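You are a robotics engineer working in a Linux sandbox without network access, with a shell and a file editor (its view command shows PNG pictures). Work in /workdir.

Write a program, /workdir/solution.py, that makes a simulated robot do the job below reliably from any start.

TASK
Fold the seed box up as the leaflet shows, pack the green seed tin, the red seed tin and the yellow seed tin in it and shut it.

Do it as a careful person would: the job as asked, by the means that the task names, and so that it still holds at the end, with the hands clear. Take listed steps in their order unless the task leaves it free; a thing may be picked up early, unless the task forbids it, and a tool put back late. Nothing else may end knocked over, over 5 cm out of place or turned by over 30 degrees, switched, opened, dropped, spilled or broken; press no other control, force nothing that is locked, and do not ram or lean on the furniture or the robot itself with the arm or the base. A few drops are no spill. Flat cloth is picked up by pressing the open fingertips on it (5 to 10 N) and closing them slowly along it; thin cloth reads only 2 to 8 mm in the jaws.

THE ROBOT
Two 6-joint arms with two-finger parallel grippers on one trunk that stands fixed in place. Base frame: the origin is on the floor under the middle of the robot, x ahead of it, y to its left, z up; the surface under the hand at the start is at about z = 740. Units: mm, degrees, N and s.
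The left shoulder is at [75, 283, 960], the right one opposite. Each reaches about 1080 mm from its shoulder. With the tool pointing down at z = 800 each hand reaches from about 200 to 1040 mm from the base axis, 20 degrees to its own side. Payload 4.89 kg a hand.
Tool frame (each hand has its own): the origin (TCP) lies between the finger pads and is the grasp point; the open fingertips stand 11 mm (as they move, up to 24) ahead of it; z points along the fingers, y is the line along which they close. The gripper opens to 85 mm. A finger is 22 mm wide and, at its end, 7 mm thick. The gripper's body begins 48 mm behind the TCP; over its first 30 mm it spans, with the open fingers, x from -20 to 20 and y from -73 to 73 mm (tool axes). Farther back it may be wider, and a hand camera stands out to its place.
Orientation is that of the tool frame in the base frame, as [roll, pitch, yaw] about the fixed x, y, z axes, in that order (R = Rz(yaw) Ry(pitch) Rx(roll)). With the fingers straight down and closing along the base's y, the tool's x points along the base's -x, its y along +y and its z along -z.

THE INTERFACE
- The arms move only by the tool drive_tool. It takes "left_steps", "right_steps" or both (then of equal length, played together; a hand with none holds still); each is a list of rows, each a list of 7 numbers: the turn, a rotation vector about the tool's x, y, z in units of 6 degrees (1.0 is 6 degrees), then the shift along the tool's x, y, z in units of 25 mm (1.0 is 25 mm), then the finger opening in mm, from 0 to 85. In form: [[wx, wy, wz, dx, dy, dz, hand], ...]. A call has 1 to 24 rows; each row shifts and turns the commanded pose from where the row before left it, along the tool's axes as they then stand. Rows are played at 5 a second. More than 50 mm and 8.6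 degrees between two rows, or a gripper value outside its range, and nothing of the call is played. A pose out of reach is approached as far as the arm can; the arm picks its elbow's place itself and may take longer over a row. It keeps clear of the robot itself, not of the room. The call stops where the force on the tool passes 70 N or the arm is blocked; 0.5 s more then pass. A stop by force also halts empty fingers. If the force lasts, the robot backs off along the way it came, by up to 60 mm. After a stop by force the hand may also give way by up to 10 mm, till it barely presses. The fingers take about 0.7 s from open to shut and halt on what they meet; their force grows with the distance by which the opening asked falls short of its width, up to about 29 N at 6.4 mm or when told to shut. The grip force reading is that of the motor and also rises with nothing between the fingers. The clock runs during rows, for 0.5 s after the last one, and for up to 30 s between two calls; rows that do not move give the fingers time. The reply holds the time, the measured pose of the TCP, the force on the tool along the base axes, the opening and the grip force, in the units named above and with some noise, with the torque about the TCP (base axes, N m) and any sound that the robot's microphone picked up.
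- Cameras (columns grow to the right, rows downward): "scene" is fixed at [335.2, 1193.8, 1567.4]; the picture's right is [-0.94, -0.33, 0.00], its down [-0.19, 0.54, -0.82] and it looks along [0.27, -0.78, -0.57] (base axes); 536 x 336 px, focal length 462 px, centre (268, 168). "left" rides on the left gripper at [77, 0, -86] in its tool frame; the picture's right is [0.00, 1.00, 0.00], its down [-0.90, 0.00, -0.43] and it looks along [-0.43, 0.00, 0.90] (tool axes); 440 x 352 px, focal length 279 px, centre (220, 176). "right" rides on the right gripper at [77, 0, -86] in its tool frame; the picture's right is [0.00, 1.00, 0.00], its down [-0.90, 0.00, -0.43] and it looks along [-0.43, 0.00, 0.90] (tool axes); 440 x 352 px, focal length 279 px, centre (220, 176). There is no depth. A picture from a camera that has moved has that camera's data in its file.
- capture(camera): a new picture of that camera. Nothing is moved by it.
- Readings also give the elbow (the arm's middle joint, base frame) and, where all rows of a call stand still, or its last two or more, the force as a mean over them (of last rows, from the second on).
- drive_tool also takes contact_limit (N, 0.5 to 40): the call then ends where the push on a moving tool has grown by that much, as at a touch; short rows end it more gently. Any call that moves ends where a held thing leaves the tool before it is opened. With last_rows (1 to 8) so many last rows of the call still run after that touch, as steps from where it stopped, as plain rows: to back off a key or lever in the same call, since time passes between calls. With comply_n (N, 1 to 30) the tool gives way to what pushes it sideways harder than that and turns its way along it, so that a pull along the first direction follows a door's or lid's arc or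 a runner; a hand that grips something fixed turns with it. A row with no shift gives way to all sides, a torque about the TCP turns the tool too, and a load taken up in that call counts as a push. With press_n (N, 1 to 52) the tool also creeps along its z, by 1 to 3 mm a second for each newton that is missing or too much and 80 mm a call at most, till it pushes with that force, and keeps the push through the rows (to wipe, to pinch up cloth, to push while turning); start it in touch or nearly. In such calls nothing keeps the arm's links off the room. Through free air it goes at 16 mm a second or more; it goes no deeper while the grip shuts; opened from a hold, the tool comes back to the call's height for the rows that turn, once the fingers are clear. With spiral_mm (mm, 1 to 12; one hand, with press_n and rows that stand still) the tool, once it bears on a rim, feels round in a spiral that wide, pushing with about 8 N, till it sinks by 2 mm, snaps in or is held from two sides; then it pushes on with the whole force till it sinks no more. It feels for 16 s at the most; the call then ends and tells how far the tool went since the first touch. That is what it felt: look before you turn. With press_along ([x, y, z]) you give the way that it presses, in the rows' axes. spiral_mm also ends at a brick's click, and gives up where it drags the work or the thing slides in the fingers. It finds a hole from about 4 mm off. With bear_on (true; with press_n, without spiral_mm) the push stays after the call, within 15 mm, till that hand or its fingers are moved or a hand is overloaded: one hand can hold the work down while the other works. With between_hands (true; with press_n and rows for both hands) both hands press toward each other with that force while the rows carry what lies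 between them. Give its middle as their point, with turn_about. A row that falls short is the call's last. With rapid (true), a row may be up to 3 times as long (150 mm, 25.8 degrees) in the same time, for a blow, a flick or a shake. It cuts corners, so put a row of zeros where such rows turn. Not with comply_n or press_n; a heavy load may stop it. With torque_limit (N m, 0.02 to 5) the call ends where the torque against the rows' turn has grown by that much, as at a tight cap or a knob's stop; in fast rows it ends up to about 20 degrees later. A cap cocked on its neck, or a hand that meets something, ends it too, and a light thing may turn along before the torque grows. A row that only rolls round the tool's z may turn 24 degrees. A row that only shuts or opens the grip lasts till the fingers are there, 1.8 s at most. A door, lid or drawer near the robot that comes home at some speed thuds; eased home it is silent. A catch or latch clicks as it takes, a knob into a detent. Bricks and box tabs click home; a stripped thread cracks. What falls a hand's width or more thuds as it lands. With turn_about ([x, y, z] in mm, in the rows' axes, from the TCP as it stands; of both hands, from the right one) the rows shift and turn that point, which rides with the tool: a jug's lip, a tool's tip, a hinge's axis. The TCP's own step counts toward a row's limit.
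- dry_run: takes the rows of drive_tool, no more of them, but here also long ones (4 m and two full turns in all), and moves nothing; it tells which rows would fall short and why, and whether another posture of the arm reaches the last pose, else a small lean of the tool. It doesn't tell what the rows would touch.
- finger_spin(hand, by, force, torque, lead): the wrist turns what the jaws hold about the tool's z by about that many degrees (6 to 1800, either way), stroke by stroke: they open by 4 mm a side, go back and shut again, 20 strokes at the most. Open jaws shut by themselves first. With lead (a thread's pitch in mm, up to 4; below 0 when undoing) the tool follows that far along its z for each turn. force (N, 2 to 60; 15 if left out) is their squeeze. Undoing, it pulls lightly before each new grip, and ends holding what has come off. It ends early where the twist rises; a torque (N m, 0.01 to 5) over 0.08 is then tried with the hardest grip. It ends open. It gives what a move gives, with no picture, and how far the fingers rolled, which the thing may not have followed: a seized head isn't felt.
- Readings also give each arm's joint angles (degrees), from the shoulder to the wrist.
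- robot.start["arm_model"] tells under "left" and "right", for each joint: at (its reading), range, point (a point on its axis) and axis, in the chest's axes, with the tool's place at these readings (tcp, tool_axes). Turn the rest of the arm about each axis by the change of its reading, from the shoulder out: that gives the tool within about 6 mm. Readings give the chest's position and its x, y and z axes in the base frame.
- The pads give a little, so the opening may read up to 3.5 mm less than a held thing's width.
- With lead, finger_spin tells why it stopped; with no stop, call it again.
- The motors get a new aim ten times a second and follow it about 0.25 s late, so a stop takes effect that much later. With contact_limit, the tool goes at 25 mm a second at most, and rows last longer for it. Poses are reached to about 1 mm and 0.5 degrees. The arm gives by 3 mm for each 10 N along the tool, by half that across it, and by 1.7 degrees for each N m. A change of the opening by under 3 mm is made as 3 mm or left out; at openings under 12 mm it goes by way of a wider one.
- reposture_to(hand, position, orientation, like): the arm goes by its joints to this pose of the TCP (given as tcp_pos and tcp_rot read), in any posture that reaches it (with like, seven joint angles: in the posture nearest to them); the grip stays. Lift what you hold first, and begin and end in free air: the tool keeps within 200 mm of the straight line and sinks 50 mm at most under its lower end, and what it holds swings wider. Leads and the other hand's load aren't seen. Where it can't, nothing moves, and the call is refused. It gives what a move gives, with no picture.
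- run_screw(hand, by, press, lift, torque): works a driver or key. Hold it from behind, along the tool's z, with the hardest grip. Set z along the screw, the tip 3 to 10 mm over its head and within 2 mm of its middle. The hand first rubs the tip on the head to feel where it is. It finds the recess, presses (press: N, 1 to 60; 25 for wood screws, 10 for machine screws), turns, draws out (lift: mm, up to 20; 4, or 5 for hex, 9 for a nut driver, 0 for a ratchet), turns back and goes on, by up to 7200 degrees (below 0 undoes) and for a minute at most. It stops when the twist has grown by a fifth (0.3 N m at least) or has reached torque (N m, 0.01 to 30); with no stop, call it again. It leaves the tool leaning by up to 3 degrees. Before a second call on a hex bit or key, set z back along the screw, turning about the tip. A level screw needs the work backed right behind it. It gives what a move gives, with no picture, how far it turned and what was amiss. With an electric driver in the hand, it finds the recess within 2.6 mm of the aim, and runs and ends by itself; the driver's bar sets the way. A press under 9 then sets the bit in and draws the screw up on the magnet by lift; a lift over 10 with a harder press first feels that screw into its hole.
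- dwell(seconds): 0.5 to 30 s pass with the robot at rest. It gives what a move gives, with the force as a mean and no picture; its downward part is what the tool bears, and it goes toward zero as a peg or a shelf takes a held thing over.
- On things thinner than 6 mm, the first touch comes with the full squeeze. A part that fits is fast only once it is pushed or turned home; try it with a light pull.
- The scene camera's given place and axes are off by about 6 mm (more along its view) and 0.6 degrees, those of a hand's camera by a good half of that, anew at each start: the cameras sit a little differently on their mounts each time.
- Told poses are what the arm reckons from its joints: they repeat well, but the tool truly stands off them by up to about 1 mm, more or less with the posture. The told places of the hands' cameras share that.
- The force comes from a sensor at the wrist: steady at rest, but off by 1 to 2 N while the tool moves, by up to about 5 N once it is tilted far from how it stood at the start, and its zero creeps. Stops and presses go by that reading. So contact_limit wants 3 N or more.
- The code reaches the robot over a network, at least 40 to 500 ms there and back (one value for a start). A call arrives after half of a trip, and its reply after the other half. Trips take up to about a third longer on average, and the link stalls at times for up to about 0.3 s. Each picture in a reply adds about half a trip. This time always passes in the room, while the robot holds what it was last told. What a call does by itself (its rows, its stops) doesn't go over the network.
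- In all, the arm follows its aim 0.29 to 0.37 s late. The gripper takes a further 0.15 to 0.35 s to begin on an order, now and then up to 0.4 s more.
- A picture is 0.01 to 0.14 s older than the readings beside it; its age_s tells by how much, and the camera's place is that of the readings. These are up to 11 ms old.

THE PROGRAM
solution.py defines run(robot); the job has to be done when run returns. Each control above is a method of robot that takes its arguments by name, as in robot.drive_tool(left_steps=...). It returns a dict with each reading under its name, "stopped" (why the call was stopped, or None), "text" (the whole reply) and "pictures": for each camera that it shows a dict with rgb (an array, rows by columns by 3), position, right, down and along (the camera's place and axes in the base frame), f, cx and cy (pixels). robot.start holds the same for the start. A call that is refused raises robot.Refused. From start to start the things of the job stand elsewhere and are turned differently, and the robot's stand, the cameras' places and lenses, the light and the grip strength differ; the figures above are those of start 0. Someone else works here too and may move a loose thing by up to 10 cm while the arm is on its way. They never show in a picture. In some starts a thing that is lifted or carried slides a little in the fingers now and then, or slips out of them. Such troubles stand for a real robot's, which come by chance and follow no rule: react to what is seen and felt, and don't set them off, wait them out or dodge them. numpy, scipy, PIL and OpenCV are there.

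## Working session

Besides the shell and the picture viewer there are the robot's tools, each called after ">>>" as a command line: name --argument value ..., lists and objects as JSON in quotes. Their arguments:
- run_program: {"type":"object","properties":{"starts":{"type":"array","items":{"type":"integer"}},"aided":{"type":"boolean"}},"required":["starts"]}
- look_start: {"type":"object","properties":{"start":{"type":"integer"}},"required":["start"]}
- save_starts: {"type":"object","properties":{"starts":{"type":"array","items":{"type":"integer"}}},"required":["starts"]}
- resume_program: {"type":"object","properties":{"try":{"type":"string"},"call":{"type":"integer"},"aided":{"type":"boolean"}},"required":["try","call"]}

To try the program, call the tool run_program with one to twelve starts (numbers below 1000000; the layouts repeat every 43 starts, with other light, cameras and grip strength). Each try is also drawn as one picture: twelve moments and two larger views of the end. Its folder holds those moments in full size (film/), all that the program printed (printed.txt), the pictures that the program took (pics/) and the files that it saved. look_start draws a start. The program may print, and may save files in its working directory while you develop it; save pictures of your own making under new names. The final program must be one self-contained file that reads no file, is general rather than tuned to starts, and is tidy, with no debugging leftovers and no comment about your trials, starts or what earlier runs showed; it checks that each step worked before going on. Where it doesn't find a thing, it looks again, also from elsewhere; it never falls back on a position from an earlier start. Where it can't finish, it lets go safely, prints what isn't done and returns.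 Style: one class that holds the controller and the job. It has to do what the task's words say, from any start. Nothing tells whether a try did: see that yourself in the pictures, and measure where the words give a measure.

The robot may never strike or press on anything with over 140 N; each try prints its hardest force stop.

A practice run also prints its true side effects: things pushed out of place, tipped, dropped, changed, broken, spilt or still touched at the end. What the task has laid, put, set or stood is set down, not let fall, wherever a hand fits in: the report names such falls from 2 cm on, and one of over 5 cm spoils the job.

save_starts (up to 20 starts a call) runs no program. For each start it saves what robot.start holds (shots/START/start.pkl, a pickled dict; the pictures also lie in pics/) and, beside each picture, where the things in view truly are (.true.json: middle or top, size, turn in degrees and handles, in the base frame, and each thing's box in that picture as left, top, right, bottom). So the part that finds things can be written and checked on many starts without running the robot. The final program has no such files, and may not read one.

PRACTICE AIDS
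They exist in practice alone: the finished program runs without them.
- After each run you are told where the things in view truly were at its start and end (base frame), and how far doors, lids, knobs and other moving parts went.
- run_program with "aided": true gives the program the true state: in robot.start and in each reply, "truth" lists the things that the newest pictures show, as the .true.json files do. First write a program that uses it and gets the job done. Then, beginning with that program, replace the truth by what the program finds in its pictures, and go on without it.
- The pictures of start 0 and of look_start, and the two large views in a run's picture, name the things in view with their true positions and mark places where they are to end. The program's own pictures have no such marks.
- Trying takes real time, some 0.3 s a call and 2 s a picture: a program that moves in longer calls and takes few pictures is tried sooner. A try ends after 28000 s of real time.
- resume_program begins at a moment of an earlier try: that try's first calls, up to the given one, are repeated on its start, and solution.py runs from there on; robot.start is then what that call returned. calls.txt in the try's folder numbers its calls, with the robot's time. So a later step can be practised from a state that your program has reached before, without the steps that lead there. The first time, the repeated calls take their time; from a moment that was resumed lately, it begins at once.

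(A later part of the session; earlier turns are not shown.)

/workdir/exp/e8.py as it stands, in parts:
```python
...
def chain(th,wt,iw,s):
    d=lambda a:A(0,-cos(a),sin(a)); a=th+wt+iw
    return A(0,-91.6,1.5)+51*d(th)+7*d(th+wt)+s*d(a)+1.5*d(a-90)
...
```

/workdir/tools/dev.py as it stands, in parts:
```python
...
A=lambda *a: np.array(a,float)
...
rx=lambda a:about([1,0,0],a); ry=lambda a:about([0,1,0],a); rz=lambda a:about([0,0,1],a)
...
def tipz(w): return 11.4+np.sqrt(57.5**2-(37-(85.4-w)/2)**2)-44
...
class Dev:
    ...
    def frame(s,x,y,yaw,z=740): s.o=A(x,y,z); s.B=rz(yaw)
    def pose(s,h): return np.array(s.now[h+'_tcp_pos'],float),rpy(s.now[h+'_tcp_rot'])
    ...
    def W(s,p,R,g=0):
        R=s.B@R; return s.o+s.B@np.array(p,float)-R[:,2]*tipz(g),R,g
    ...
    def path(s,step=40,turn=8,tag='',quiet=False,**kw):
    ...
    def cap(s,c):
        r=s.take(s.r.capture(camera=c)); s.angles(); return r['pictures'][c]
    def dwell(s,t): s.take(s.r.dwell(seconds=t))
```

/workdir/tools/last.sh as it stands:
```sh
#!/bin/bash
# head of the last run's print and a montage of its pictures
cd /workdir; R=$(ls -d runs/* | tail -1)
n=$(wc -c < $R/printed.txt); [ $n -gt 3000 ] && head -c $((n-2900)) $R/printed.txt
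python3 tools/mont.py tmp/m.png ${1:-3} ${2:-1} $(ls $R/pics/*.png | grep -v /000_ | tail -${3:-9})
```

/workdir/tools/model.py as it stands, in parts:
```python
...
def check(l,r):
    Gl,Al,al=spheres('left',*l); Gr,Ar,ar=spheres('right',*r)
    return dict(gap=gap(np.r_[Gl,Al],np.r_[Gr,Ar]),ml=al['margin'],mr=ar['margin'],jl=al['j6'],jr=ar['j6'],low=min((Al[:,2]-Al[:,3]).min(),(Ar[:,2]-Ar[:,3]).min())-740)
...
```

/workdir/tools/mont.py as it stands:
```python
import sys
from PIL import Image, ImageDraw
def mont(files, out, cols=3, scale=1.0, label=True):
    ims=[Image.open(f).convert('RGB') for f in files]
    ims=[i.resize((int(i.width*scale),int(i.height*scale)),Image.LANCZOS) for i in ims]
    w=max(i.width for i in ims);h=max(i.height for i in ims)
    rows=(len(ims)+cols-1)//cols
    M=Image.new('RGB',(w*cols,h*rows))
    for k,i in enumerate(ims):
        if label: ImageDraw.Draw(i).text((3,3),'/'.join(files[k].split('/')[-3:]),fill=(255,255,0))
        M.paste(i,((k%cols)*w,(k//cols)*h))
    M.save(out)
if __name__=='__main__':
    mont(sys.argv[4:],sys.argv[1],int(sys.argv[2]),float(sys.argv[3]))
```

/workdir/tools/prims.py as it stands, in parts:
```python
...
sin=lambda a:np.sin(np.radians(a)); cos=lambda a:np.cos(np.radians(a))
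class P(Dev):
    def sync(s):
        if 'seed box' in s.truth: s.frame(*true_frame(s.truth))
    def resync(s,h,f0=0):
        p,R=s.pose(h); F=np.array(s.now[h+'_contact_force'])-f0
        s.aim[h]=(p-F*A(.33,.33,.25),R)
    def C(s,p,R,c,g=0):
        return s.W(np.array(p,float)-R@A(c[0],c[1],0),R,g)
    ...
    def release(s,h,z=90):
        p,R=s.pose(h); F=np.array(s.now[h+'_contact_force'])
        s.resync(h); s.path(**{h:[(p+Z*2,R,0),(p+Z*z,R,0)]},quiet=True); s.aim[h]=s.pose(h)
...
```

```bash
cd /workdir; bash tools/last.sh 3 1 5
```

```text
 223.0  |l tip[  0.1 296.6  11.4] err[0.1 0.5 0.2] F[-0.5  1.1  3. ] w0.0 |r F[-5.8 -3.8 44.6] [716.0, 15.0, 742.0] 0.0 t0 BW=-0.2 LLW=92.0 L=0.2 LF=162.1 RLW=103.0
 225.3 flat |l tip[  0.2 296.    5.1] err[0. 0. 0.] F[-3.  -0.9 14.4] w0.0 |r F[-4.6 -3.5 44.2] [716.0, 15.0, 742.0] 0.0 t0 BW=-0.2 LLW=92.0 L=0.2 LF=172.0 RLW=103.0
 235.9 off |l tip[ -1.  348.9  80.8] err[-1.   0.1 -2. ] F[ 0.4  1.3 -0.5] w0.0 |r F[-5.4 -3.7 44.5] [716.0, 15.0, 742.0] 0.0 t0 BW=-0.2 LLW=92.0 L=0.2 LF=103.4 RLW=103.0
 241.4 hold |l F[-1.2  1.8  0.1] |r tip[-1.  29.9  1.9] err[0. 0. 0.] F[-10.9  -2.5  30.7] w0.0 [714.0, 14.0, 741.0] 1.0 t0 BW=0.1 LLW=92.0 L=-0.1 LF=103.4 RLW=103.0
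 245.0  |l tip[  0.5 312.3  13. ] err[ 0.5 -0.1 -1. ] F[-0.2  0.8 -0.2] w40.0 |r F[-7.6 -1.4 28.7] [714.0, 14.0, 741.0] 1.0 t0 BW=0.1 LLW=92.0 L=-0.1 LF=103.4 RLW=103.0
 246.8 pinch |l tip[  0.  314.2  13.3] err[-0.1  1.6 -0.6] F[-0.7  4.9 -0.3] w2.9 |r F[-7.9 -1.5 30. ] [714.0, 14.0, 741.0] 1.0 t0 BW=0.1 LLW=92.0 L=-0.1 LF=100.7 RLW=103.0
 249.8 lift |l tip[  0.6 208.7 184.7] err[ 0.7  0.8 -4.4] F[ -1.8  -6.9 -19.2] w7.7 |r F[-2.9  8.7 38.4] [716.0, 17.0, 743.0] 1.0 t1 BW=11.4 LLW=92.0 L=52.9 LF=72.1 RLW=102.9
   >> ['the right wrist leant on something, up to 27 N']
 251.8 lower |l tip[  0.6 286.5 105.2] err[ 0.4 -0.2 -1. ] F[-2.1 -0.4  0. ] w3.2 |r F[-2.8  2.7 29.5] [716.0, 17.0, 741.0] 1.0 t0 BW=2.7 LLW=92.0 L=29.2 LF=90.8 RLW=102.9
   >> ['the left wrist leant on something, up to 27 N']
 253.5 let go |l tip[  0.3 256.8 151.7] err[ 0.2 -0.2 -0.9] F[-1.   1.1 -0.7] w40.0 |r F[-2.2  4.  29.2] [716.0, 17.0, 741.0] 1.0 t0 BW=0.1 LLW=92.0 L=17.0 LF=90.9 RLW=102.9
 257.4 behind |l tip[ -0.5 350.4  24.7] err[-0.6  0.4 -0.3] F[ 2.   0.7 -0.2] w0.0 |r F[-1.8  3.2 29.5] [716.0, 17.0, 741.0] 1.0 t0 BW=0.1 LLW=92.0 L=17.0 LF=90.9 RLW=102.9
       ([716.0, 17.0, 741.0], 1.0, 0) BW=0 LBE=70 LLW=92 LS=89 L=17 LF=91 RLW=103
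 261.5 raise |l tip[ -0.  251.7 113.4] err[-0.   0.5  0. ] F[ 1.2  1.4 -0.9] w0.0 |r F[-2.2  1.5 29.7] [716.0, 16.0, 741.0] 1.0 t0 BW=9.3 LLW=92.0 L=40.2 LF=93.0 RLW=102.9
 264.3 raise |l tip[ -0.7 167.7 164.1] err[-0.7  0.2 -0.5] F[ 0.9  2.2 -0.1] w0.0 |r F[-1.8  1.5 29.7] [716.0, 16.0, 741.0] 1.0 t0 BW=9.9 LLW=92.0 L=73.8 LF=93.0 RLW=102.9
 266.6 raise |l tip[  0.3  92.9 162.8] err[0.2 1.6 1.3] F[1.8 4.6 4.4] w0.0 |r F[-2.2  1.7 29.3] [716.0, 16.0, 741.0] 1.0 t0 BW=19.1 LLW=93.0 L=90.7 LF=93.0 RLW=103.0
 267.8 raise |l tip[  0.1  70.6 160.3] err[0.  1.4 0.4] F[3.3 3.1 2.3] w0.0 |r F[-2.4  1.7 30. ] [716.0, 16.0, 741.0] 1.0 t0 BW=27.1 LLW=101.2 L=90.6 LF=93.0 RLW=104.0
       ([716.0, 16.0, 741.0], 1.0, 0) BW=27 IW=96 LBE=136 LLW=102 LS=89 L=91 LF=93 RLW=105
 276.9 back |l tip[ -0.8 309.  102.5] err[-0.9  0.1 -0.4] F[1.6 0.6 1.2] w0.0 |r F[-2.4  0.5 30. ] [716.0, 16.0, 741.0] 1.0 t0 BW=9.9 LLW=92.0 L=46.5 LF=93.0 RLW=102.9
       ([715.0, 15.0, 741.0], 1.0, 0) BW=10 FW=90 IW=96 LBE=79 LLW=92 LS=89 L=46 LF=93 RBE=74 RLW=103 RS=89 WT=83
 281.4  |l F[0.7 0.7 0.8] |r tip[ 227.9 -122.6   22.9] err[-0.5  1.1 -1. ] F[-0.8  1.2 -0.2] w0.0 [715.0, 15.0, 741.0] 1.0 t0 BW=9.6 LLW=92.0 L=46.0 LF=93.0 RLW=102.9
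 283.2 on tin |l F[1.1 0.4 0.9] |r tip[ 228.2 -122.9   21.5] err[0. 0. 0.] F[-2.6 -0.1  7.9] w0.0 [715.0, 15.0, 741.0] 1.0 t0 BW=9.6 LLW=92.0 L=46.0 LF=93.0 RLW=102.9
 285.7 drag |l F[1.  0.4 0.4] |r tip[ 149.4 -151.7   21.7] err[0. 0. 0.] F[2.1 1.8 7.5] w0.0 [715.0, 15.0, 741.0] 1.0 t0 BW=9.6 LLW=92.0 L=46.0 LF=93.0 RLW=102.9
       ([715.0, 15.0, 741.0], 1.0, 0) BW=10 FW=90 IW=96 LBE=79 LLW=92 LS=89 L=46 LF=93 RS=89 WT=83
[{'name': 'seed tin', 'centre': [867.0, -136.0, 749.0], 'size': [84.0, 54.0, 19.0], 'yaw': -2.0, 'tilt': 0, 'foot_top_z': [740.0, 759.0]}, {'name': 'seed tin', 'centre': [936.0, -251.0, 749.0], 'size': [84.0, 54.
```

View /workdir/tmp/m.png

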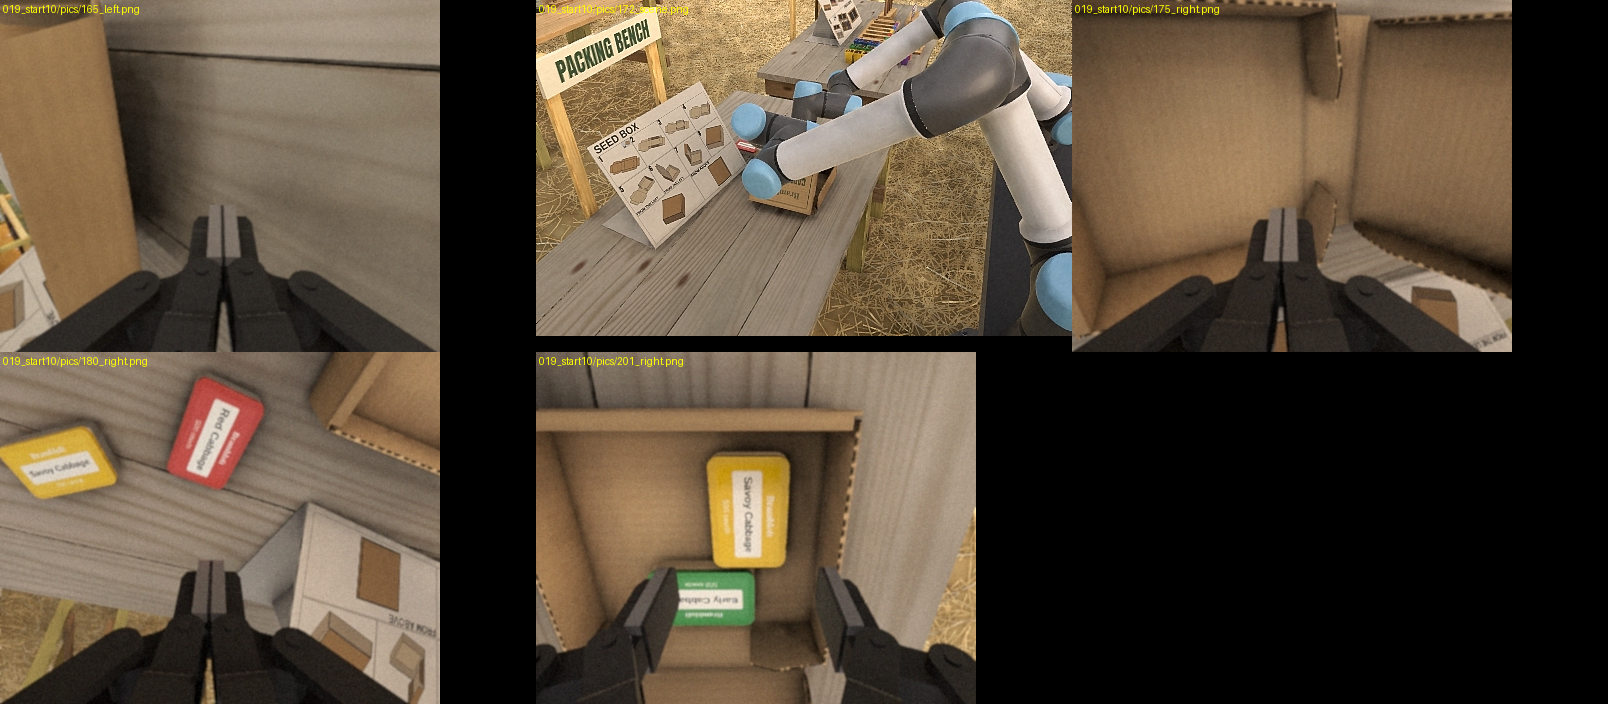

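```bash
cd /workdir
cat > tmp/c1.py <<'E'
import sys; sys.path.insert(0,'/workdir/tools')
from model import *
H=A(0,91.4,1.5)
def Wf(o,p,R,g): return o+np.array(p,float)-R[:,2]*tipz(g),R,g
for o in (A(716,15,740),A(580,100,740),A(760,140,740)):
  for hold,lean,l0,cam in (((40,30),25,-45,90),((40,30),35,-45,90),((50,30),40,-45,90),((50,30),40,-45,-90),((50,30),40,-50,-90)):
    out=[]
    for a in (0,30,45,60,75,90):
        g=A(-90,235,12)
        c=check(Wf(o,H+rx(a)@(g-H),rx(l0+a)@rz(cam)@D,0),Wf(o,(*hold,3),rx(lean)@D,0))
        out.append((int(c['gap']),int(c['ml']),int(c['low'])))
    print(o,hold,lean,l0,cam,out,int(c['mr']))
E
python3 tmp/c1.py
```

```text
[716.  15. 740.] (40, 30) 25 -45 90 [(226, 363, 124), (172, 337, 159), (132, 300, 159), (90, 252, 159), (38, 196, 159), (-2, 134, 159)] 147
[716.  15. 740.] (40, 30) 35 -45 90 [(227, 363, 124), (186, 337, 140), (152, 300, 140), (110, 252, 140), (69, 196, 140), (25, 134, 140)] 164
[716.  15. 740.] (50, 30) 40 -45 90 [(232, 363, 124), (198, 337, 128), (165, 300, 128), (123, 252, 128), (83, 196, 128), (39, 134, 128)] 162
[716.  15. 740.] (50, 30) 40 -45 -90 [(232, 363, 124), (214, 337, 128), (186, 300, 128), (156, 252, 128), (114, 196, 128), (60, 134, 128)] 162
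[716.  15. 740.] (50, 30) 40 -50 -90 [(233, 360, 110), (218, 343, 128), (191, 309, 128), (162, 262, 128), (124, 207, 128), (77, 147, 128)] 162
[580. 100. 740.] (40, 30) 25 -45 90 [(226, 483, 124), (172, 481, 159), (132, 451, 159), (92, 406, 159), (54, 351, 159), (14, 289, 159)] 217
[580. 100. 740.] (40, 30) 35 -45 90 [(227, 483, 124), (186, 481, 140), (152, 451, 140), (110, 406, 140), (71, 351, 140), (41, 289, 140)] 239
[580. 100. 740.] (50, 30) 40 -45 90 [(232, 483, 124), (198, 481, 128), (165, 451, 128), (123, 406, 128), (83, 351, 128), (50, 289, 128)] 239
[580. 100. 740.] (50, 30) 40 -45 -90 [(232, 483, 124), (214, 481, 128), (186, 451, 128), (156, 406, 128), (114, 351, 128), (75, 289, 128)] 239
[580. 100. 740.] (50, 30) 40 -50 -90 [(233, 475, 110), (218, 484, 128), (191, 457, 128), (162, 415, 128), (124, 362, 128), (84, 301, 128)] 239
[760. 140. 740.] (40, 30) 25 -45 90 [(226, 296, 124), (172, 306, 159), (132, 290, 159), (92, 263, 159), (49, 227, 159), (9, 183, 159)] 45
[760. 140. 740.] (40, 30) 35 -45 90 [(227, 296, 124), (186, 306, 140), (152, 290, 140), (110, 263, 140), (71, 227, 140), (37, 183, 140)] 64
[760. 140. 740.] (50, 30) 40 -45 90 [(232, 296, 124), (198, 306, 128), (165, 290, 128), (123, 263, 128), (83, 227, 128), (50, 183, 128)] 63
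[760. 140. 740.] (50, 30) 40 -45 -90 [(232, 296, 124), (214, 306, 128), (186, 290, 128), (156, 263, 128), (114, 227, 128), (75, 183, 128)] 63
[760. 140. 740.] (50, 30) 40 -50 -90 [(233, 289, 110), (218, 306, 128), (191, 293, 128), (162, 269, 128), (124, 234, 128), (84, 192, 128)] 63
```

```bash
cd /workdir; cat > exp/e12.py <<'E'
import sys; sys.path.insert(0,'/workdir/tools')
from prims import *
H=A(0,91.4,1.5)
def lidp(th,L,r):
    d=lambda a:A(0,cos(a),sin(a))
    return H+51*d(th)+r*d(th+L)+1.5*d(th+L-90)
def run(robot):
    d=P(robot); W=d.W; d.frame(716,15,0); d.sync()
    d.watch=('LLW','RLW','LF','L','BW','LBE')
    R=rz(-90)@D; c=A(0,315.6,1.5); e=A(0,1,0); r=32; cp=(-11,0)
    pt=lambda a:c+e*(r*cos(a)+1.5*sin(a))+Z*(r*sin(a)-1.5*cos(a))
    d.path(left=[d.C(pt(a),R,cp) for a in np.linspace(75,165,8)],quiet=True)
    d.path(left=[d.C(pt(165),R,cp)]*8,press_n=15,along=[0,0,-1],bear_on=True,quiet=True); d.dwell(8); d.resync('left')
    d.path(left=[d.C(pt(a),R,cp) for a in np.linspace(165,80,5)[1:]]+[d.C(pt(80)+e*15+Z*50,R,cp)],tag='off'); d.aim['left']=d.pose('left')
    d.release('right',100)
    d.hold('right',30,30,rx(33)@D,30); d.sync()
    g=A(-91.5,235,12); R0=rx(-40)@rz(-90)@D
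    d.path(left=[W(g+Z*80,R0,40),W(g,R0,40)])
    d.path(left=[W(g,R0,0)]*5,tag='pinch')
    at=lambda a,w=0:W(H+rx(a)@(g-H),rx(a)@R0,w)
    for a0,a1 in ((0,30),(30,60),(60,90)):
        d.path(left=[at(a) for a in np.linspace(a0,a1,7)[1:]],tag='lift')
    d.dwell(5)
    d.path(left=[at(a) for a in np.linspace(90,55,7)[1:]],tag='lower')
    p,R,_=at(55,40)
    d.path(left=[(p,R,40)]*3+[(p-R[:,2]*75,R,40)],tag='let go'); d.cap('left'); d.sync()
    R=rx(-50)@D; cp=(0,-7)
    d.path(left=[W([0,260,260],rx(-10)@D),W([0,340,200],rx(-30)@D),d.C(lidp(25,0,150),R,cp)],tag='behind'); d.cap('left')
    for seg in (((35,0),(50,0),(65,0)),((80,3),(90,8)),((91,20),(91,35))):
        d.path(left=[d.C(lidp(*x,135),R,cp) for x in seg],step=12,tag='raise')
    p,Rr=d.pose('right'); d.resync('right')
    d.path(right=[(p+Z*3,Rr,0),W([30,-30,65],Rr),W([30,-130,100],Rr),W([0,-200,80],rx(20)@D)],tag='out'); d.aim['right']=d.pose('right')
    d.cap('right')
    for L,l in ((45,-45),(55,-40),(65,-35),(72,-30),(78,-27),(84,-25),(90,-25)):
        d.path(left=d.C(lidp(91,L,135),rx(l)@D,cp),step=5,contact_limit=10,tag=f'shut {L}')
    d.path(left=[d.C(lidp(91,90,135),rx(l)@D,cp)]*8,press_n=15,along=[0,0,-1],tag='press')
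    d.cap('right')
    d.release('left',120); d.cap('left'); d.dwell(5); d.cap('right')
E
cp exp/e12.py solution.py
```

```text
(no output)
```

>>> resume_program --try "runs/017_start10" --call 112 --aided true

```text
start 10: the program ran to its end; ended at 300 s after 36 calls; force stops 0; side effects: seedbox lid is still touched; picture: runs/020_start10/film.png
truly, at the start (base frame, mm): seed box middle [707.0, 12.0, 741.0], turned 0.0 degrees; seed tin middle [604.0, -266.0, 749.0], turned 28.0 degrees; seed box inside top [707.0, 13.0, 743.0], turned 0.0 degrees; seed tin middle [945.0, -106.0, 749.0], turned -3.0 degrees; seed tin middle [936.0, -251.0, 749.0], turned 124.0 degrees; seed box left back ear middle [586.0, 129.0, 741.0], turned to 0.0 degrees (shut 90.0, open 0.0); seed box left lid wing middle [596.0, 245.0, 741.0], turned to 0.0 degrees (shut 90.0, open 0.0); seed box inner wall middle [706.0, -163.0, 741.0], turned to -0.0 degrees (shut 90.0, open 0.0); seed box wall top middle [707.0, -134.0, 741.0], turned to -0.0 degrees (shut 90.0, open 0.0); seed box left front ear middle [585.0, -105.0, 741.0], turned to -0.0 degrees (shut 90.0, open 0.0); seed box front wall middle [707.0, -106.0, 741.0], turned to -0.0 degrees (shut 90.0, open 0.0); seed box left side middle [585.0, 12.0, 741.0], turned to 0.0 degrees (shut 90.0, open 0.0); seed box back wall middle [708.0, 129.0, 741.0], turned to -0.0 degrees (shut 90.0, open 0.0); seed box lid middle [708.0, 241.0, 741.0], turned to 0.0 degrees (shut 90.0, open 0.0); seed box lid flap middle [709.0, 349.0, 741.0], turned to 0.0 degrees (shut 90.0, open 0.0); seed box right front ear middle [829.0, -106.0, 741.0], turned to -0.0 degrees (shut 90.0, open 0.0)
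truly, at the end (base frame, mm): seed box middle [733.0, -214.0, 741.0], turned 3.0 degrees; seed tin middle [592.0, -284.0, 749.0], turned 20.0 degrees; seed box inside top [733.0, -213.0, 743.0], turned 3.0 degrees; seed tin middle [945.0, -106.0, 749.0], turned -3.0 degrees; seed box lid flap middle [724.0, -46.0, 927.0], turned to 84.9 degrees (shut 90.0, open 0.0); seed box lid middle [724.0, -50.0, 836.0], turned to 61.3 degrees (shut 90.0, open 0.0); seed box left lid wing middle [634.0, -73.0, 845.0], turned to 92.0 degrees (shut 90.0, open 0.0); seed box right lid wing middle [813.0, -63.0, 845.0], turned to 102.8 degrees (shut 90.0, open 0.0); seed box left side middle [636.0, -219.0, 767.0], turned to 88.6 degrees (shut 90.0, open 0.0); seed box left back ear middle [659.0, -125.0, 768.0], turned to 79.6 degrees (shut 90.0, open 0.0); seed box right back ear middle [797.0, -115.0, 768.0], turned to 75.3 degrees (shut 90.0, open 0.0); seed box inner wall middle [737.0, -299.0, 769.0], turned to 100.8 degrees (shut 90.0, open 0.0); seed box right side middle [830.0, -209.0, 767.0], turned to 88.6 degrees (shut 90.0, open 0.0); seed box back wall middle [727.0, -98.0, 747.0], turned to 12.9 degrees (shut 90.0, open 0.0); seed box left front ear middle [670.0, -306.0, 768.0], turned to 89.9 degrees (shut 90.0, open 0.0); leaflet middle [1022.0, 178.0, 873.0], turned -97.0 degrees
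truly, parts that move: seed box left back ear turns from 90 (shut) to 0 (open) degrees: 0 at the start, 0 to 151.1 on the way, 79.6 at the end; seed box left lid wing turns from 90 (shut) to 0 (open) degrees: 0 at the start, 0 to 107.7 on the way, 92 at the end; seed box inner wall turns from 90 (shut) to 0 (open) degrees: -0 at the start, -0 to 100.8 on the way, 100.8 at the end; seed box wall top turns from 90 (shut) to 0 (open) degrees: -0 at the start, -0 to 78.2 on the way, 78.2 at the end; seed box left front ear turns from 90 (shut) to 0 (open) degrees: -0 at the start, -0 to 89.9 on the way, 89.9 at the end; seed box front wall turns from 90 (shut) to 0 (open) degrees: -0 at the start, -0 to 89.6 on the way, 89.6 at the end; seed box left side turns from 90 (shut) to 0 (open) degrees: 0 at the start, 0 to 88.9 on the way, 88.6 at the end; seed box back wall turns from 90 (shut) to 0 (open) degrees: -0 at the start, -0.2 to 31.7 on the way, 12.9 at the end
] 2.0 t0 BW=8.8 LBE=70.0 LLW=88.9 L=71.1 LF=94.0 RLW=102.8
 273.1 raise |l tip[ -0.3  79.  183.3] err[-0.4  0.4  2.3] F[0.5 5.3 5.7] w0.0 |r F[ 0.2  0.9 30.6] [718.0, 13.0, 741.0] 2.0 t0 BW=21.4 LBE=123.3 LLW=90.0 L=88.6 LF=94.0 RLW=102.9
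 275.1 raise |l tip[ -1.1  18.7 159.4] err[-1.1  1.7  2.2] F[-1.1  7.   4.6] w0.0 |r F[-1.3 -0.5 30.2] [718.0, 13.0, 741.0] 2.0 t0 BW=31.7 LBE=151.1 LLW=107.7 L=99.8 LF=93.2 RLW=115.7
 278.6 out |l F[1.4 1.7 0.8] |r tip[  -2.6 -197.2   77.9] err[-2.3  3.5 -1.8] F[-1.2  0.2 -0.4] w0.0 [722.0, -133.0, 741.0] 2.0 t0 BW=14.6 LBE=80.0 LLW=92.0 L=69.0 LF=84.4 RLW=102.9
       ([722.0, -133.0, 741.0], 2.0, 0) BW=15 FW=90 IW=101 LBE=80 LFE=90 LLW=92 LS=88 L=69 LF=84 RLW=103 RS=88 WT=78
 280.5 shut 45 |l tip[  0.1  -1.8 142.6] err[ 0.1 -1.1  0.1] F[1.2 0.9 0.4] w0.0 |r F[-1.1  0.7 -0.5] [722.0, -135.0, 742.0] 2.0 t0 BW=14.8 LLW=92.0 L=74.9 LF=84.5 RLW=102.9
 282.3 shut 55 |l tip[  0.2 -15.7 124.5] err[ 0.3 -0.5 -0.2] F[1.5 1.3 1.3] w0.0 |r F[-1.1  0.5  0. ] [723.0, -142.0, 741.0] 1.0 t0 BW=15.0 LLW=92.0 L=78.1 LF=84.6 RLW=102.9
 284.1 shut 65 |l tip[ -0.1 -27.2 104.4] err[-0.1 -0.8 -0.3] F[0.8 1.8 0.8] w0.0 |r F[-0.9  0.7 -0.4] [728.0, -166.0, 741.0] 2.0 t0 BW=14.8 LBE=79.7 LLW=92.0 L=72.6 LF=84.7 RLW=102.8
 285.6 shut 72 |l tip[ -0.3 -32.6  89.3] err[-0.2 -0.5 -0.6] F[1.1 1.1 0.5] w0.0 |r F[-0.8  0.2 -0.4] [728.0, -170.0, 741.0] 3.0 t0 BW=14.7 LBE=79.7 LLW=92.0 L=75.7 LF=84.7 RLW=102.8
 287.0 shut 78 |l tip[ -0.8 -36.1  76.5] err[-0.8 -0.6 -0.1] F[0.7 0.5 0.9] w0.0 |r F[-1.1  0.5 -0.2] [728.0, -171.0, 741.0] 3.0 t0 BW=14.9 LBE=79.7 LLW=92.0 L=78.3 LF=84.7 RLW=102.8
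 288.5 shut 84 |l tip[ -0.7 -38.2  62.8] err[-0.8 -0.7 -0. ] F[0.6 1.1 1.4] w0.0 |r F[-1.2  0.4 -0.2] [729.0, -174.0, 742.0] 3.0 t0 BW=14.9 LBE=79.7 LLW=92.0 L=79.7 LF=84.8 RLW=102.8
 289.9 shut 90 |l tip[ -0.5 -38.6  47.8] err[-0.5 -0.4 -0.9] F[0.4 0.9 0.8] w0.0 |r F[-1.2  0.8 -0.3] [729.0, -178.0, 741.0] 3.0 t0 BW=14.9 LBE=79.7 LLW=92.0 L=78.6 LF=84.8 RLW=102.8
 292.2 press |l tip[ -0.2 -38.3  13.6] err[0. 0. 0.] F[0.  0.2 0.2] w0.0 |r F[-1.2  0.7 -0.2] [732.0, -202.0, 741.0] 3.0 t0 BW=13.9 LBE=79.6 LLW=92.0 L=67.4 RLW=102.8
       ([732.0, -203.0, 741.0], 3.0, 0) BW=14 IW=101 LBE=80 LFE=90 LLW=92 LS=88 L=67 LF=85 RBE=75 RLW=103 RS=89 WT=78
       ([733.0, -214.0, 741.0], 3.0, 0) BW=13 IW=101 LBE=80 LFE=90 LLW=92 LS=88 L=61 LF=85 RBE=75 RLW=103 RS=89 WT=78
       ([733.0, -214.0, 741.0], 3.0, 0) BW=13 IW=101 LBE=80 LFE=90 LLW=92 LS=89 L=61 LF=85 RBE=75 RLW=103 RS=89
```

```bash
cd /workdir; bash tools/last.sh 3 1 6
```

```text
 235.9 off |l tip[ -1.8 349.7  81.6] err[-1.9  1.  -1.2] F[ 0.5  1.1 -0.3] w0.0 |r F[-4.8 -3.9 43.9] [716.0, 15.0, 742.0] 0.0 t0 BW=-0.2 LBE=69.7 LLW=92.0 L=0.2 LF=103.4 RLW=103.0
 241.6 hold |l F[-0.2  1.3  0.7] |r tip[30.5 30.1  2.8] err[0. 0. 0.] F[-10.6  -3.   30.4] w0.0 [715.0, 14.0, 741.0] 0.0 t0 BW=0.1 LBE=69.7 LLW=92.0 L=-0.1 LF=103.4 RLW=103.0
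 244.0  |l tip[-91.6 235.2  12.3] err[-0.1  0.2  0.3] F[1.2 0.9 0.9] w40.0 |r F[-10.1  -3.4  31.2] [715.0, 14.0, 741.0] 0.0 t0 BW=0.1 LBE=69.7 LLW=92.0 L=-0.1 LF=103.4 RLW=103.0
 245.8 pinch |l tip[-91.5 234.6  11.5] err[ 0.  -0.3 -0.4] F[0.1 1.5 0.3] w2.9 |r F[-9.3 -2.5 30.6] [715.0, 14.0, 741.0] 0.0 t0 BW=0.2 LBE=69.7 LLW=89.8 L=-0.1 LF=103.4 RLW=103.0
 247.8 lift |l tip[-90.4 208.   77.9] err[ 1.  -2.4 -4.3] F[  5.2  -6.9 -13.7] w3.2 |r F[-7.7  1.8 30.5] [715.0, 15.0, 741.0] 0.0 t0 BW=10.9 LBE=70.0 LLW=89.4 L=28.0 LF=103.4 RLW=103.0
 249.7 lift |l tip[-91.  153.8 127.3] err[ 0.5 -0.3 -3.6] F[  4.4   0.8 -19. ] w3.2 |r F[-12.5  -0.7  36.8] [714.0, 14.0, 748.0] 1.0 t3 BW=12.1 LBE=70.7 LLW=88.0 L=59.1 LF=103.4 RLW=102.9
 251.7 lift |l tip[-92.1  83.7 143.2] err[-0.4  2.6 -1.9] F[  0.7  10.6 -15.3] w3.5 |r F[-13.4  -7.9  31.8] [714.0, 10.0, 754.0] 3.0 t6 BW=13.3 LBE=71.6 LLW=87.6 L=87.4 LF=94.0 RLW=102.9
 259.3 lower |l tip[-91.8 164.2 125.8] err[-0.4 -0.8  0.9] F[-2.  -1.  -6.5] w3.2 |r F[ 0.7  2.2 27.2] [718.0, 14.0, 741.0] 2.0 t0 BW=15.7 LBE=75.2 LLW=88.9 L=52.3 LF=94.0 RLW=102.8
 261.9 let go |l tip[-92.  145.  197.5] err[-0.5 -0.8 -0.1] F[-0.9  0.6 -0.4] w40.0 |r F[ 0.6  1.2 30.1] [718.0, 14.0, 741.0] 2.0 t0 BW=0.8 LBE=70.0 LLW=88.9 L=37.7 LF=94.0 RLW=102.8
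       ([718.0, 14.0, 741.0], 2.0, 0) BW=1 IW=101 LBE=70 LFE=90 LLW=89 LS=88 L=38 LF=94 RBE=69 RLW=103 
```

View /workdir/tmp/m.png

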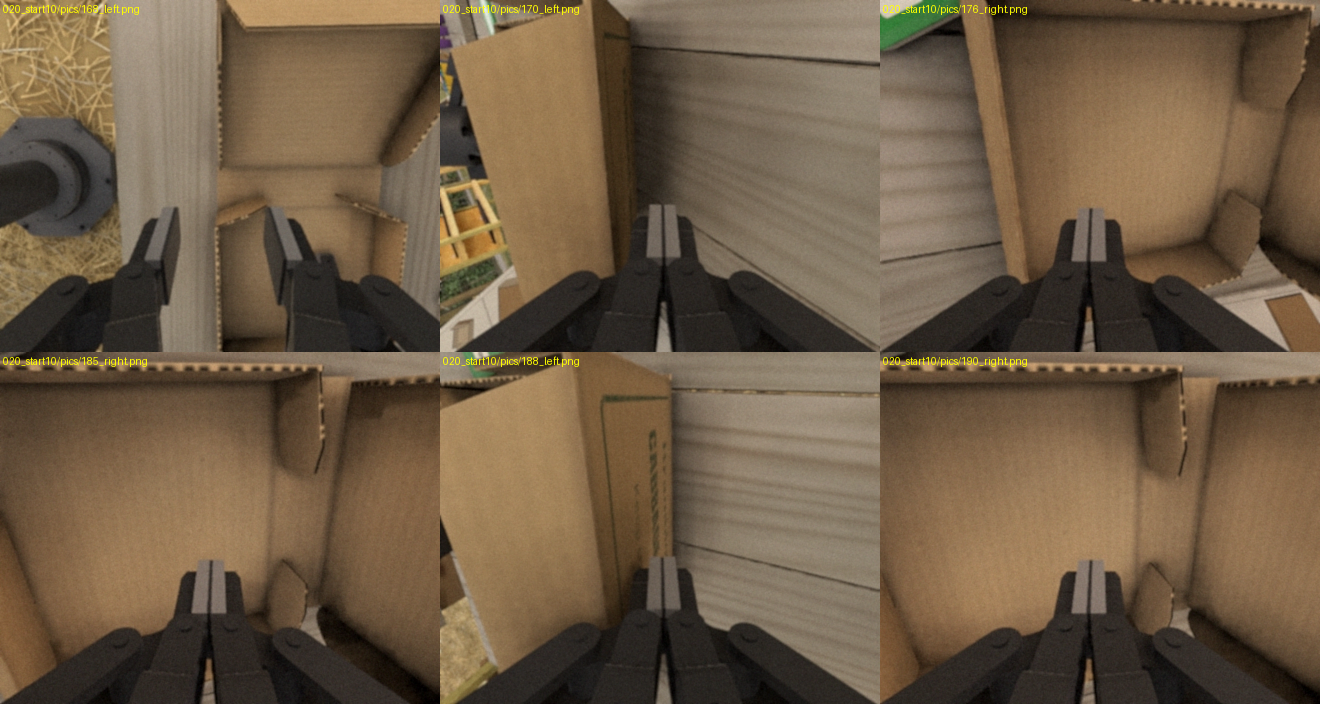

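```bash
cd /workdir
python3 - <<'E'
s=open('/workdir/exp/e12.py').read()
s=s.replace("""    d.hold('right',30,30,rx(33)@D,30); d.sync()
""","""    d.hold('right',0,5,rx(20)@D,30); d.sync()
    R=rx(-20)@rz(-90)@D; d.watch=('LBE','RBE','LS','RS','WT')
    for su in (-1,1):
        Hh=A(su*96.5,88.3,10); pt=lambda a,w:W(Hh+40*A(-su*sin(a),cos(a),0)+A(su*(w/2+3)*(w>0),0,0),R,w)
        p=pt(35,0)
        d.path(left=[(p[0]+Z*80,R,0),p,pt(60,0)],tag='ear')
        d.path(left=[pt(60,w) for w in (20,35,50,65,65)],tag='open')
        d.path(left=[pt(a,65) for a in np.linspace(60,135,8)],tag='round')
        d.path(left=[W([su*(99-w/2),55,10],R,w) for w in (40,30,20,12)]+[W([su*93.5,55,10],R,0)]*15,tag='pinch')
        d.path(left=[W([su*(101-w/2),55,10],R,w) for w in (25,40,40)]+[W([su*81,75,70],R,40),W([su*81,90,100],R,40)],tag='off')
    d.release('right',40); d.watch=('LLW','RLW','LF','L','BW','LBE','RBE')
    d.hold('right',30,30,rx(33)@D,30); d.sync()
""")
open('/workdir/exp/e12.py','w').write(s)
E
cp exp/e12.py solution.py
```

```text
(no output)
```

>>> resume_program --try "runs/017_start10" --call 112 --aided true

```text
start 10: the program ran to its end; ended at 333 s after 49 calls; force stops 0; side effects: seedbox lid is still touched; picture: runs/021_start10/film.png
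truly, at the start (base frame, mm): seed box middle [707.0, 12.0, 741.0], turned 0.0 degrees; seed tin middle [604.0, -266.0, 749.0], turned 28.0 degrees; seed box inside top [707.0, 13.0, 743.0], turned 0.0 degrees; seed tin middle [945.0, -106.0, 749.0], turned -3.0 degrees; seed tin middle [936.0, -251.0, 749.0], turned 124.0 degrees; seed box left back ear middle [586.0, 129.0, 741.0], turned to 0.0 degrees (shut 90.0, open 0.0); seed box left lid wing middle [596.0, 245.0, 741.0], turned to 0.0 degrees (shut 90.0, open 0.0); seed box inner wall middle [706.0, -163.0, 741.0], turned to -0.0 degrees (shut 90.0, open 0.0); seed box wall top middle [707.0, -134.0, 741.0], turned to -0.0 degrees (shut 90.0, open 0.0); seed box left front ear middle [585.0, -105.0, 741.0], turned to -0.0 degrees (shut 90.0, open 0.0); seed box front wall middle [707.0, -106.0, 741.0], turned to -0.0 degrees (shut 90.0, open 0.0); seed box left side middle [585.0, 12.0, 741.0], turned to 0.0 degrees (shut 90.0, open 0.0); seed box back wall middle [708.0, 129.0, 741.0], turned to -0.0 degrees (shut 90.0, open 0.0); seed box lid middle [708.0, 241.0, 741.0], turned to 0.0 degrees (shut 90.0, open 0.0); seed box lid flap middle [709.0, 349.0, 741.0], turned to 0.0 degrees (shut 90.0, open 0.0); seed box right front ear middle [829.0, -106.0, 741.0], turned to -0.0 degrees (shut 90.0, open 0.0)
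truly, at the end (base frame, mm): seed box middle [719.0, -182.0, 741.0], turned -2.0 degrees; seed tin middle [600.0, -299.0, 749.0], turned -1.0 degrees; seed box inside top [719.0, -180.0, 743.0], turned -2.0 degrees; seed tin middle [945.0, -106.0, 749.0], turned -3.0 degrees; seed box lid middle [723.0, -56.0, 873.0], turned to 16.8 degrees (shut 90.0, open 0.0); seed box wall top middle [716.0, -270.0, 793.0], turned to 84.2 degrees (shut 90.0, open 0.0); seed box left lid wing middle [630.0, -72.0, 880.0], turned to 89.5 degrees (shut 90.0, open 0.0); seed box inner wall middle [716.0, -267.0, 768.0], turned to 94.9 degrees (shut 90.0, open 0.0); seed box front wall middle [716.0, -274.0, 767.0], turned to 89.5 degrees (shut 90.0, open 0.0); seed box right lid wing middle [810.0, -77.0, 880.0], turned to 102.8 degrees (shut 90.0, open 0.0); seed box left side middle [622.0, -179.0, 767.0], turned to 88.9 degrees (shut 90.0, open 0.0); seed box right side middle [815.0, -185.0, 767.0], turned to 90.5 degrees (shut 90.0, open 0.0); seed box left back ear middle [653.0, -96.0, 768.0], turned to 98.3 degrees (shut 90.0, open 0.0); seed box back wall middle [722.0, -79.0, 765.0], turned to 64.6 degrees (shut 90.0, open 0.0); seed box right back ear middle [789.0, -100.0, 767.0], turned to 98.3 degrees (shut 90.0, open 0.0); leaflet middle [1022.0, 178.0, 873.0], turned -97.0 degrees
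truly, parts that move: seed box left back ear turns from 90 (shut) to 0 (open) degrees: 0 at the start, 0 to 172 on the way, 98.3 at the end; seed box left lid wing turns from 90 (shut) to 0 (open) degrees: 0 at the start, 0 to 92 on the way, 89.5 at the end; seed box inner wall turns from 90 (shut) to 0 (open) degrees: -0 at the start, -0 to 94.9 on the way, 94.9 at the end; seed box wall top turns from 90 (shut) to 0 (open) degrees: -0 at the start, -0 to 84.2 on the way, 84.2 at the end; seed box left front ear turns from 90 (shut) to 0 (open) degrees: -0 at the start, -0 to 89.6 on the way, 89.6 at the end; seed box front wall turns from 90 (shut) to 0 (open) degrees: -0 at the start, -0 to 89.5 on the way, 89.5 at the end; seed box left side turns from 90 (shut) to 0 (open) degrees: 0 at the start, 0 to 88.9 on the way, 88.9 at the end; seed box back wall turns from 90 (shut) to 0 (open) degrees: -0 at the start, -0.2 to 90.9 on the way, 64.6 at the end
.1 raise |l tip[  0.6  77.6 180.7] err[ 0.5 -1.1 -0.3] F[1.7 2.3 0.4] w0.0 |r F[-3.8  1.  29.9] [717.0, 14.0, 741.0] 0.0 t0 BW=90.8 LBE=98.8 LLW=89.5 L=7.0 LF=103.3 RLW=102.9
 307.1 raise |l tip[  0.5  19.  158.6] err[0.4 2.  1.4] F[-0.3  9.4  4.2] w0.0 |r F[-6.1 -2.4 28.9] [717.0, 14.0, 741.0] 0.0 t0 BW=90.9 LBE=100.2 LLW=89.5 L=33.6 LF=100.7 RLW=102.9
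 310.6 out |l F[1.8 0.7 0.9] |r tip[  -4.6 -197.2   79.6] err[-4.3  3.8 -0. ] F[-1.6  0.  -0.4] w0.0 [717.0, -106.0, 741.0] 0.0 t0 BW=64.8 LBE=98.5 LLW=89.5 L=16.5 LF=98.9 RLW=102.8
       ([717.0, -106.0, 741.0], 0.0, 0) BW=65 FW=90 IW=95 LFE=90 LLW=90 LS=89 L=16 LF=99 RBE=98 RLW=103 RS=90 WT=84
 313.4 shut 45 |l tip[  0.4  -1.4 142.2] err[ 0.4 -0.7 -0.2] F[1.3 1.1 0.4] w0.0 |r F[-1.6 -0.1 -0.4] [717.0, -131.0, 742.0] 0.0 t0 BW=61.7 LBE=98.5 LLW=89.5 L=16.1 LF=98.9 RLW=102.8
 315.2 shut 55 |l tip[  0.3 -15.9 124.8] err[ 0.4 -0.7  0. ] F[1.3 1.  0.5] w0.0 |r F[-1.3  0.  -0.3] [717.0, -135.0, 741.0] 0.0 t0 BW=64.7 LBE=98.4 LLW=89.5 L=16.7 LF=98.9 RLW=102.8
 317.0 shut 65 |l tip[ -0.  -27.3 104.8] err[ 0.  -0.7 -0. ] F[1.3 2.  1. ] w0.0 |r F[-1.5 -0.1 -0.1] [717.0, -135.0, 741.0] 0.0 t0 BW=68.8 LBE=98.4 LLW=89.5 L=17.8 LF=98.9 RBE=98.4 RLW=102.8
 318.6 shut 72 |l tip[  0.6 -32.8  89.4] err[ 0.6 -0.6 -0.5] F[1.  0.7 1. ] w0.0 |r F[-1.1  0.1 -0.4] [717.0, -136.0, 741.0] 0.0 t0 BW=72.3 LBE=98.4 LLW=89.5 L=18.4 LF=98.9 RBE=98.4 RLW=102.8
 320.1 shut 78 |l tip[  0.3 -36.2  76.2] err[ 0.3 -0.6 -0.4] F[1.3 1.4 0.8] w0.0 |r F[-1.2  0.  -0.6] [717.0, -137.0, 741.0] 0.0 t0 BW=74.4 LBE=98.4 LLW=89.5 L=18.8 LF=98.9 RBE=98.4 RLW=102.8
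 321.4 shut 84 |l tip[  0.3 -38.6  62.4] err[ 0.3 -1.  -0.4] F[0.  1.4 0.6] w0.0 |r F[-1.4 -0.2 -0.6] [718.0, -141.0, 741.0] 0.0 t0 BW=75.4 LBE=98.4 LLW=89.5 L=19.0 RBE=98.4 RLW=102.8
 322.8 shut 90 |l tip[  0.6 -39.1  48.7] err[ 0.7 -0.9  0. ] F[0.8 0.8 0.3] w0.0 |r F[-1.5 -0.1 -0.2] [718.0, -148.0, 742.0] -1.0 t0 BW=73.6 LBE=98.4 LLW=89.5 L=18.5 RBE=98.4 RLW=102.8
 325.2 press |l tip[  0.3 -38.7   8.7] err[0. 0. 0.] F[0.2 0.9 0.1] w0.0 |r F[-1.6  0.3 -0.2] [718.0, -168.0, 742.0] -1.0 t0 BW=65.3 LBE=98.4 LLW=89.5 L=16.5 RBE=98.4 RLW=102.8
       ([718.0, -168.0, 741.0], -1.0, 0) BW=65 FW=90 IW=95 LBE=98 LFE=90 LLW=90 LS=89 L=16 LF=99 RBE=98 RLW=103 RS=90 WT=84
       ([719.0, -182.0, 741.0], -2.0, 0) BW=65 FW=90 IW=95 LBE=98 LFE=90 LLW=90 LS=89 L=17 LF=99 RLW=103 RS=90 WT=84
       ([719.0, -182.0, 741.0], -2.0, 0) BW=65 FW=90 IW=95 LBE=98 LLW=90 LS=89 L=17 LF=99 RBE=98 RLW=103 RS=90 WT=84
```

```bash
cd /workdir; bash tools/last.sh 3 1 6
```

```text
 235.9 off |l tip[ -1.7 349.6  82. ] err[-1.8  0.8 -0.8] F[ 0.3  1.5 -0.8] w0.0 |r F[-4.8 -3.2 44.5] [716.0, 15.0, 742.0] 0.0 t0 BW=-0.2 LBE=69.7 LLW=92.0 L=0.2 LF=103.4 RLW=103.0
 241.6 hold |l F[0.2 1.  0.7] |r tip[-0.8  5.3  1.8] err[0. 0. 0.] F[-11.   -3.8  29.7] w0.0 [715.0, 14.0, 741.0] 0.0 t0 BW=0.1 LBE=69.7 LLW=92.0 L=-0.1 LF=103.4 RLW=103.0
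 244.2 ear |l tip[-62.4 108.3   9.5] err[-0.5  0.  -0.5] F[-0.1  2.   0.5] w0.0 |r F[-10.7  -3.1  29.7] [715.0, 14.0, 741.0] 0.0 t0 LBE=78.5 LS=88.9
 246.0 open |l tip[-97.2 107.6  10.5] err[ 0.1 -0.7  0.3] F[1.1 1.2 0.5] w65.6 |r F[-10.2  -3.3  29.4] [715.0, 14.0, 741.0] 0.0 t0 LBE=79.0 LS=88.9
 248.3 round |l tip[-103.9   59.8   10.1] err[-0.2 -0.3 -0.1] F[1.3 1.5 0.3] w65.6 |r F[-9.5 -2.9 29.1] [715.0, 14.0, 741.0] 0.0 t0 LBE=148.5 LS=88.9
 253.5 pinch |l tip[-91.6  55.   10.2] err[1.6 0.2 0.5] F[4.4 1.8 0.3] w9.3 |r F[-5.9 -3.  30.1] [717.0, 14.0, 741.0] 0.0 t0 LBE=172.0 LS=88.9
 255.5 off |l tip[-81.   90.1 100.1] err[-0.   0.2  0.1] F[0.1 0.7 0.6] w40.0 |r F[-5.8 -3.5 29.9] [717.0, 14.0, 741.0] 0.0 t0 LBE=99.0 LS=88.9
 257.7 ear |l tip[ 62.4 108.4   9.5] err[ 0.5  0.1 -0.5] F[ 1.3  1.7 -0.4] w0.0 |r F[-5.8 -2.4 29.8] [717.0, 14.0, 741.0] 0.0 t0 LBE=98.8 LS=88.9
 259.5 open |l tip[ 97.4 108.    9.8] err[ 0.1 -0.4 -0.4] F[0.4 1.7 0.1] w65.6 |r F[-5.7 -2.4 29.7] [717.0, 14.0, 741.0] 0.0 t0 LBE=98.8 LS=88.9
 261.9 round |l tip[104.3  59.9   9.7] err[ 0.6 -0.2 -0.5] F[-0.4  0.8  0.1] w65.6 |r F[-5.4 -2.5 30. ] [717.0, 14.0, 741.0] 0.0 t0 LBE=98.8 LS=88.9
 266.9 pinch |l tip[95.2 54.4 10.4] err[ 1.6 -0.4  0.6] F[ 5.8 -1.6  0.3] w9.3 |r F[-6.5 -2.  30.5] [716.0, 14.0, 741.0] 1.0 t0 LBE=98.8 LS=88.9
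 269.7 off |l tip[81.1 88.8 99.4] err[ 0.1 -1.2 -0.6] F[0.  0.6 0.1] w40.0 |r F[-6.6 -0.9 29.8] [716.0, 14.0, 741.0] 1.0 t0 LBE=98.8 LS=88.9
 274.4 hold |l F[0.  1.4 0.9] |r tip[31.  30.3  2.8] err[0. 0. 0.] F[-7.5 -0.4 30.1] w0.0 [715.0, 14.0, 741.0] 0.0 t0 BW=0.1 LBE=98.8 LLW=92.0 L=-0.1 LF=103.4 RLW=102.9
 276.8  |l tip[-91.3 234.1  11.9] err[ 0.3 -0.8 -0.2] F[1.1 0.7 0.8] w40.0 |r F[-7.9 -0.1 31.1] [715.0, 14.0, 741.0] 0.0 t0 BW=0.1 LBE=98.8 LLW=92.0 L=-0.1 LF=103.4 RLW=102.9
 278.6 pinch |l tip[-91.5 234.   11.5] err[-0.  -0.9 -0.5] F[-0.5  0.1  0.6] w2.9 |r F[-6.7 -0.2 30.4] [716.0, 14.0, 741.0] 0.0 t0 BW=0.2 LBE=98.8 LLW=89.8 L=-0.2 LF=103.4 RLW=102.9
 280.6 lift |l tip[-91.2 209.8  80.5] err[ 0.2 -0.7 -1.7] F[ 1.6  1.5 -3.5] w3.2 |r F[-6.9  0.6 30.1] [716.0, 14.0, 741.0] 0.0 t0 BW=27.4 LBE=98.8 LLW=89.6 L=3.9 LF=103.4 RLW=102.9
 282.6 lift |l tip[-91.2 153.4 129.4] err[ 0.3 -0.7 -1.5] F[ 0.   0.7 -5.4] w3.2 |r F[-6.7  1.6 30.8] [716.0, 15.0, 741.0] 0.0 t0 BW=58.2 LBE=98.8 LLW=89.8 L=3.5 LF=103.4 RLW=102.9
 284.5 lift |l tip[-90.7  80.8 142.8] err[ 0.9 -0.2 -2.2] F[ 0.   3.7 -6.9] w2.9 |r F[-6.1  0.8 30.4] [716.0, 15.0, 741.0] 0.0 t0 BW=89.3 LBE=98.8 LLW=90.0 L=1.8 LF=103.4 RLW=102.9
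 292.1 lower |l tip[-90.9 163.  124.6] err[ 0.6 -2.  -0.4] F[ 1.6 -0.9  0.1] w2.9 |r F[-5.7 -1.  30.5] [716.0, 14.0, 741.0] 0.0 t0 BW=55.0 LBE=98.8 LLW=89.7 L=1.5 LF=103.3 RLW=102.9
 293.9 let go |l tip[-91.5 144.8 198.1] err[-0.1 -0.9  0.5] F[-0.9  0.7  0.2] w40.0 |r F[-4.7  0.7 29.8] [716.0, 14.0, 741.0] 0.0 t0 BW=35.5 LBE=98.8 LLW=89.5 L=-0.6 LF=103.3 RLW=102.9
       ([716.0, 14.0, 741.0], 0.0, 0) BW=36 IW=95 LBE=99 LFE=90 LLW=90 LS=89 L=-1 LF=103 RBE=99 RLW=103 RS=90
 298.7 behind |l tip[  0.1 277.5  79.4] err[ 0.1 -1.2 -0.2] 
```

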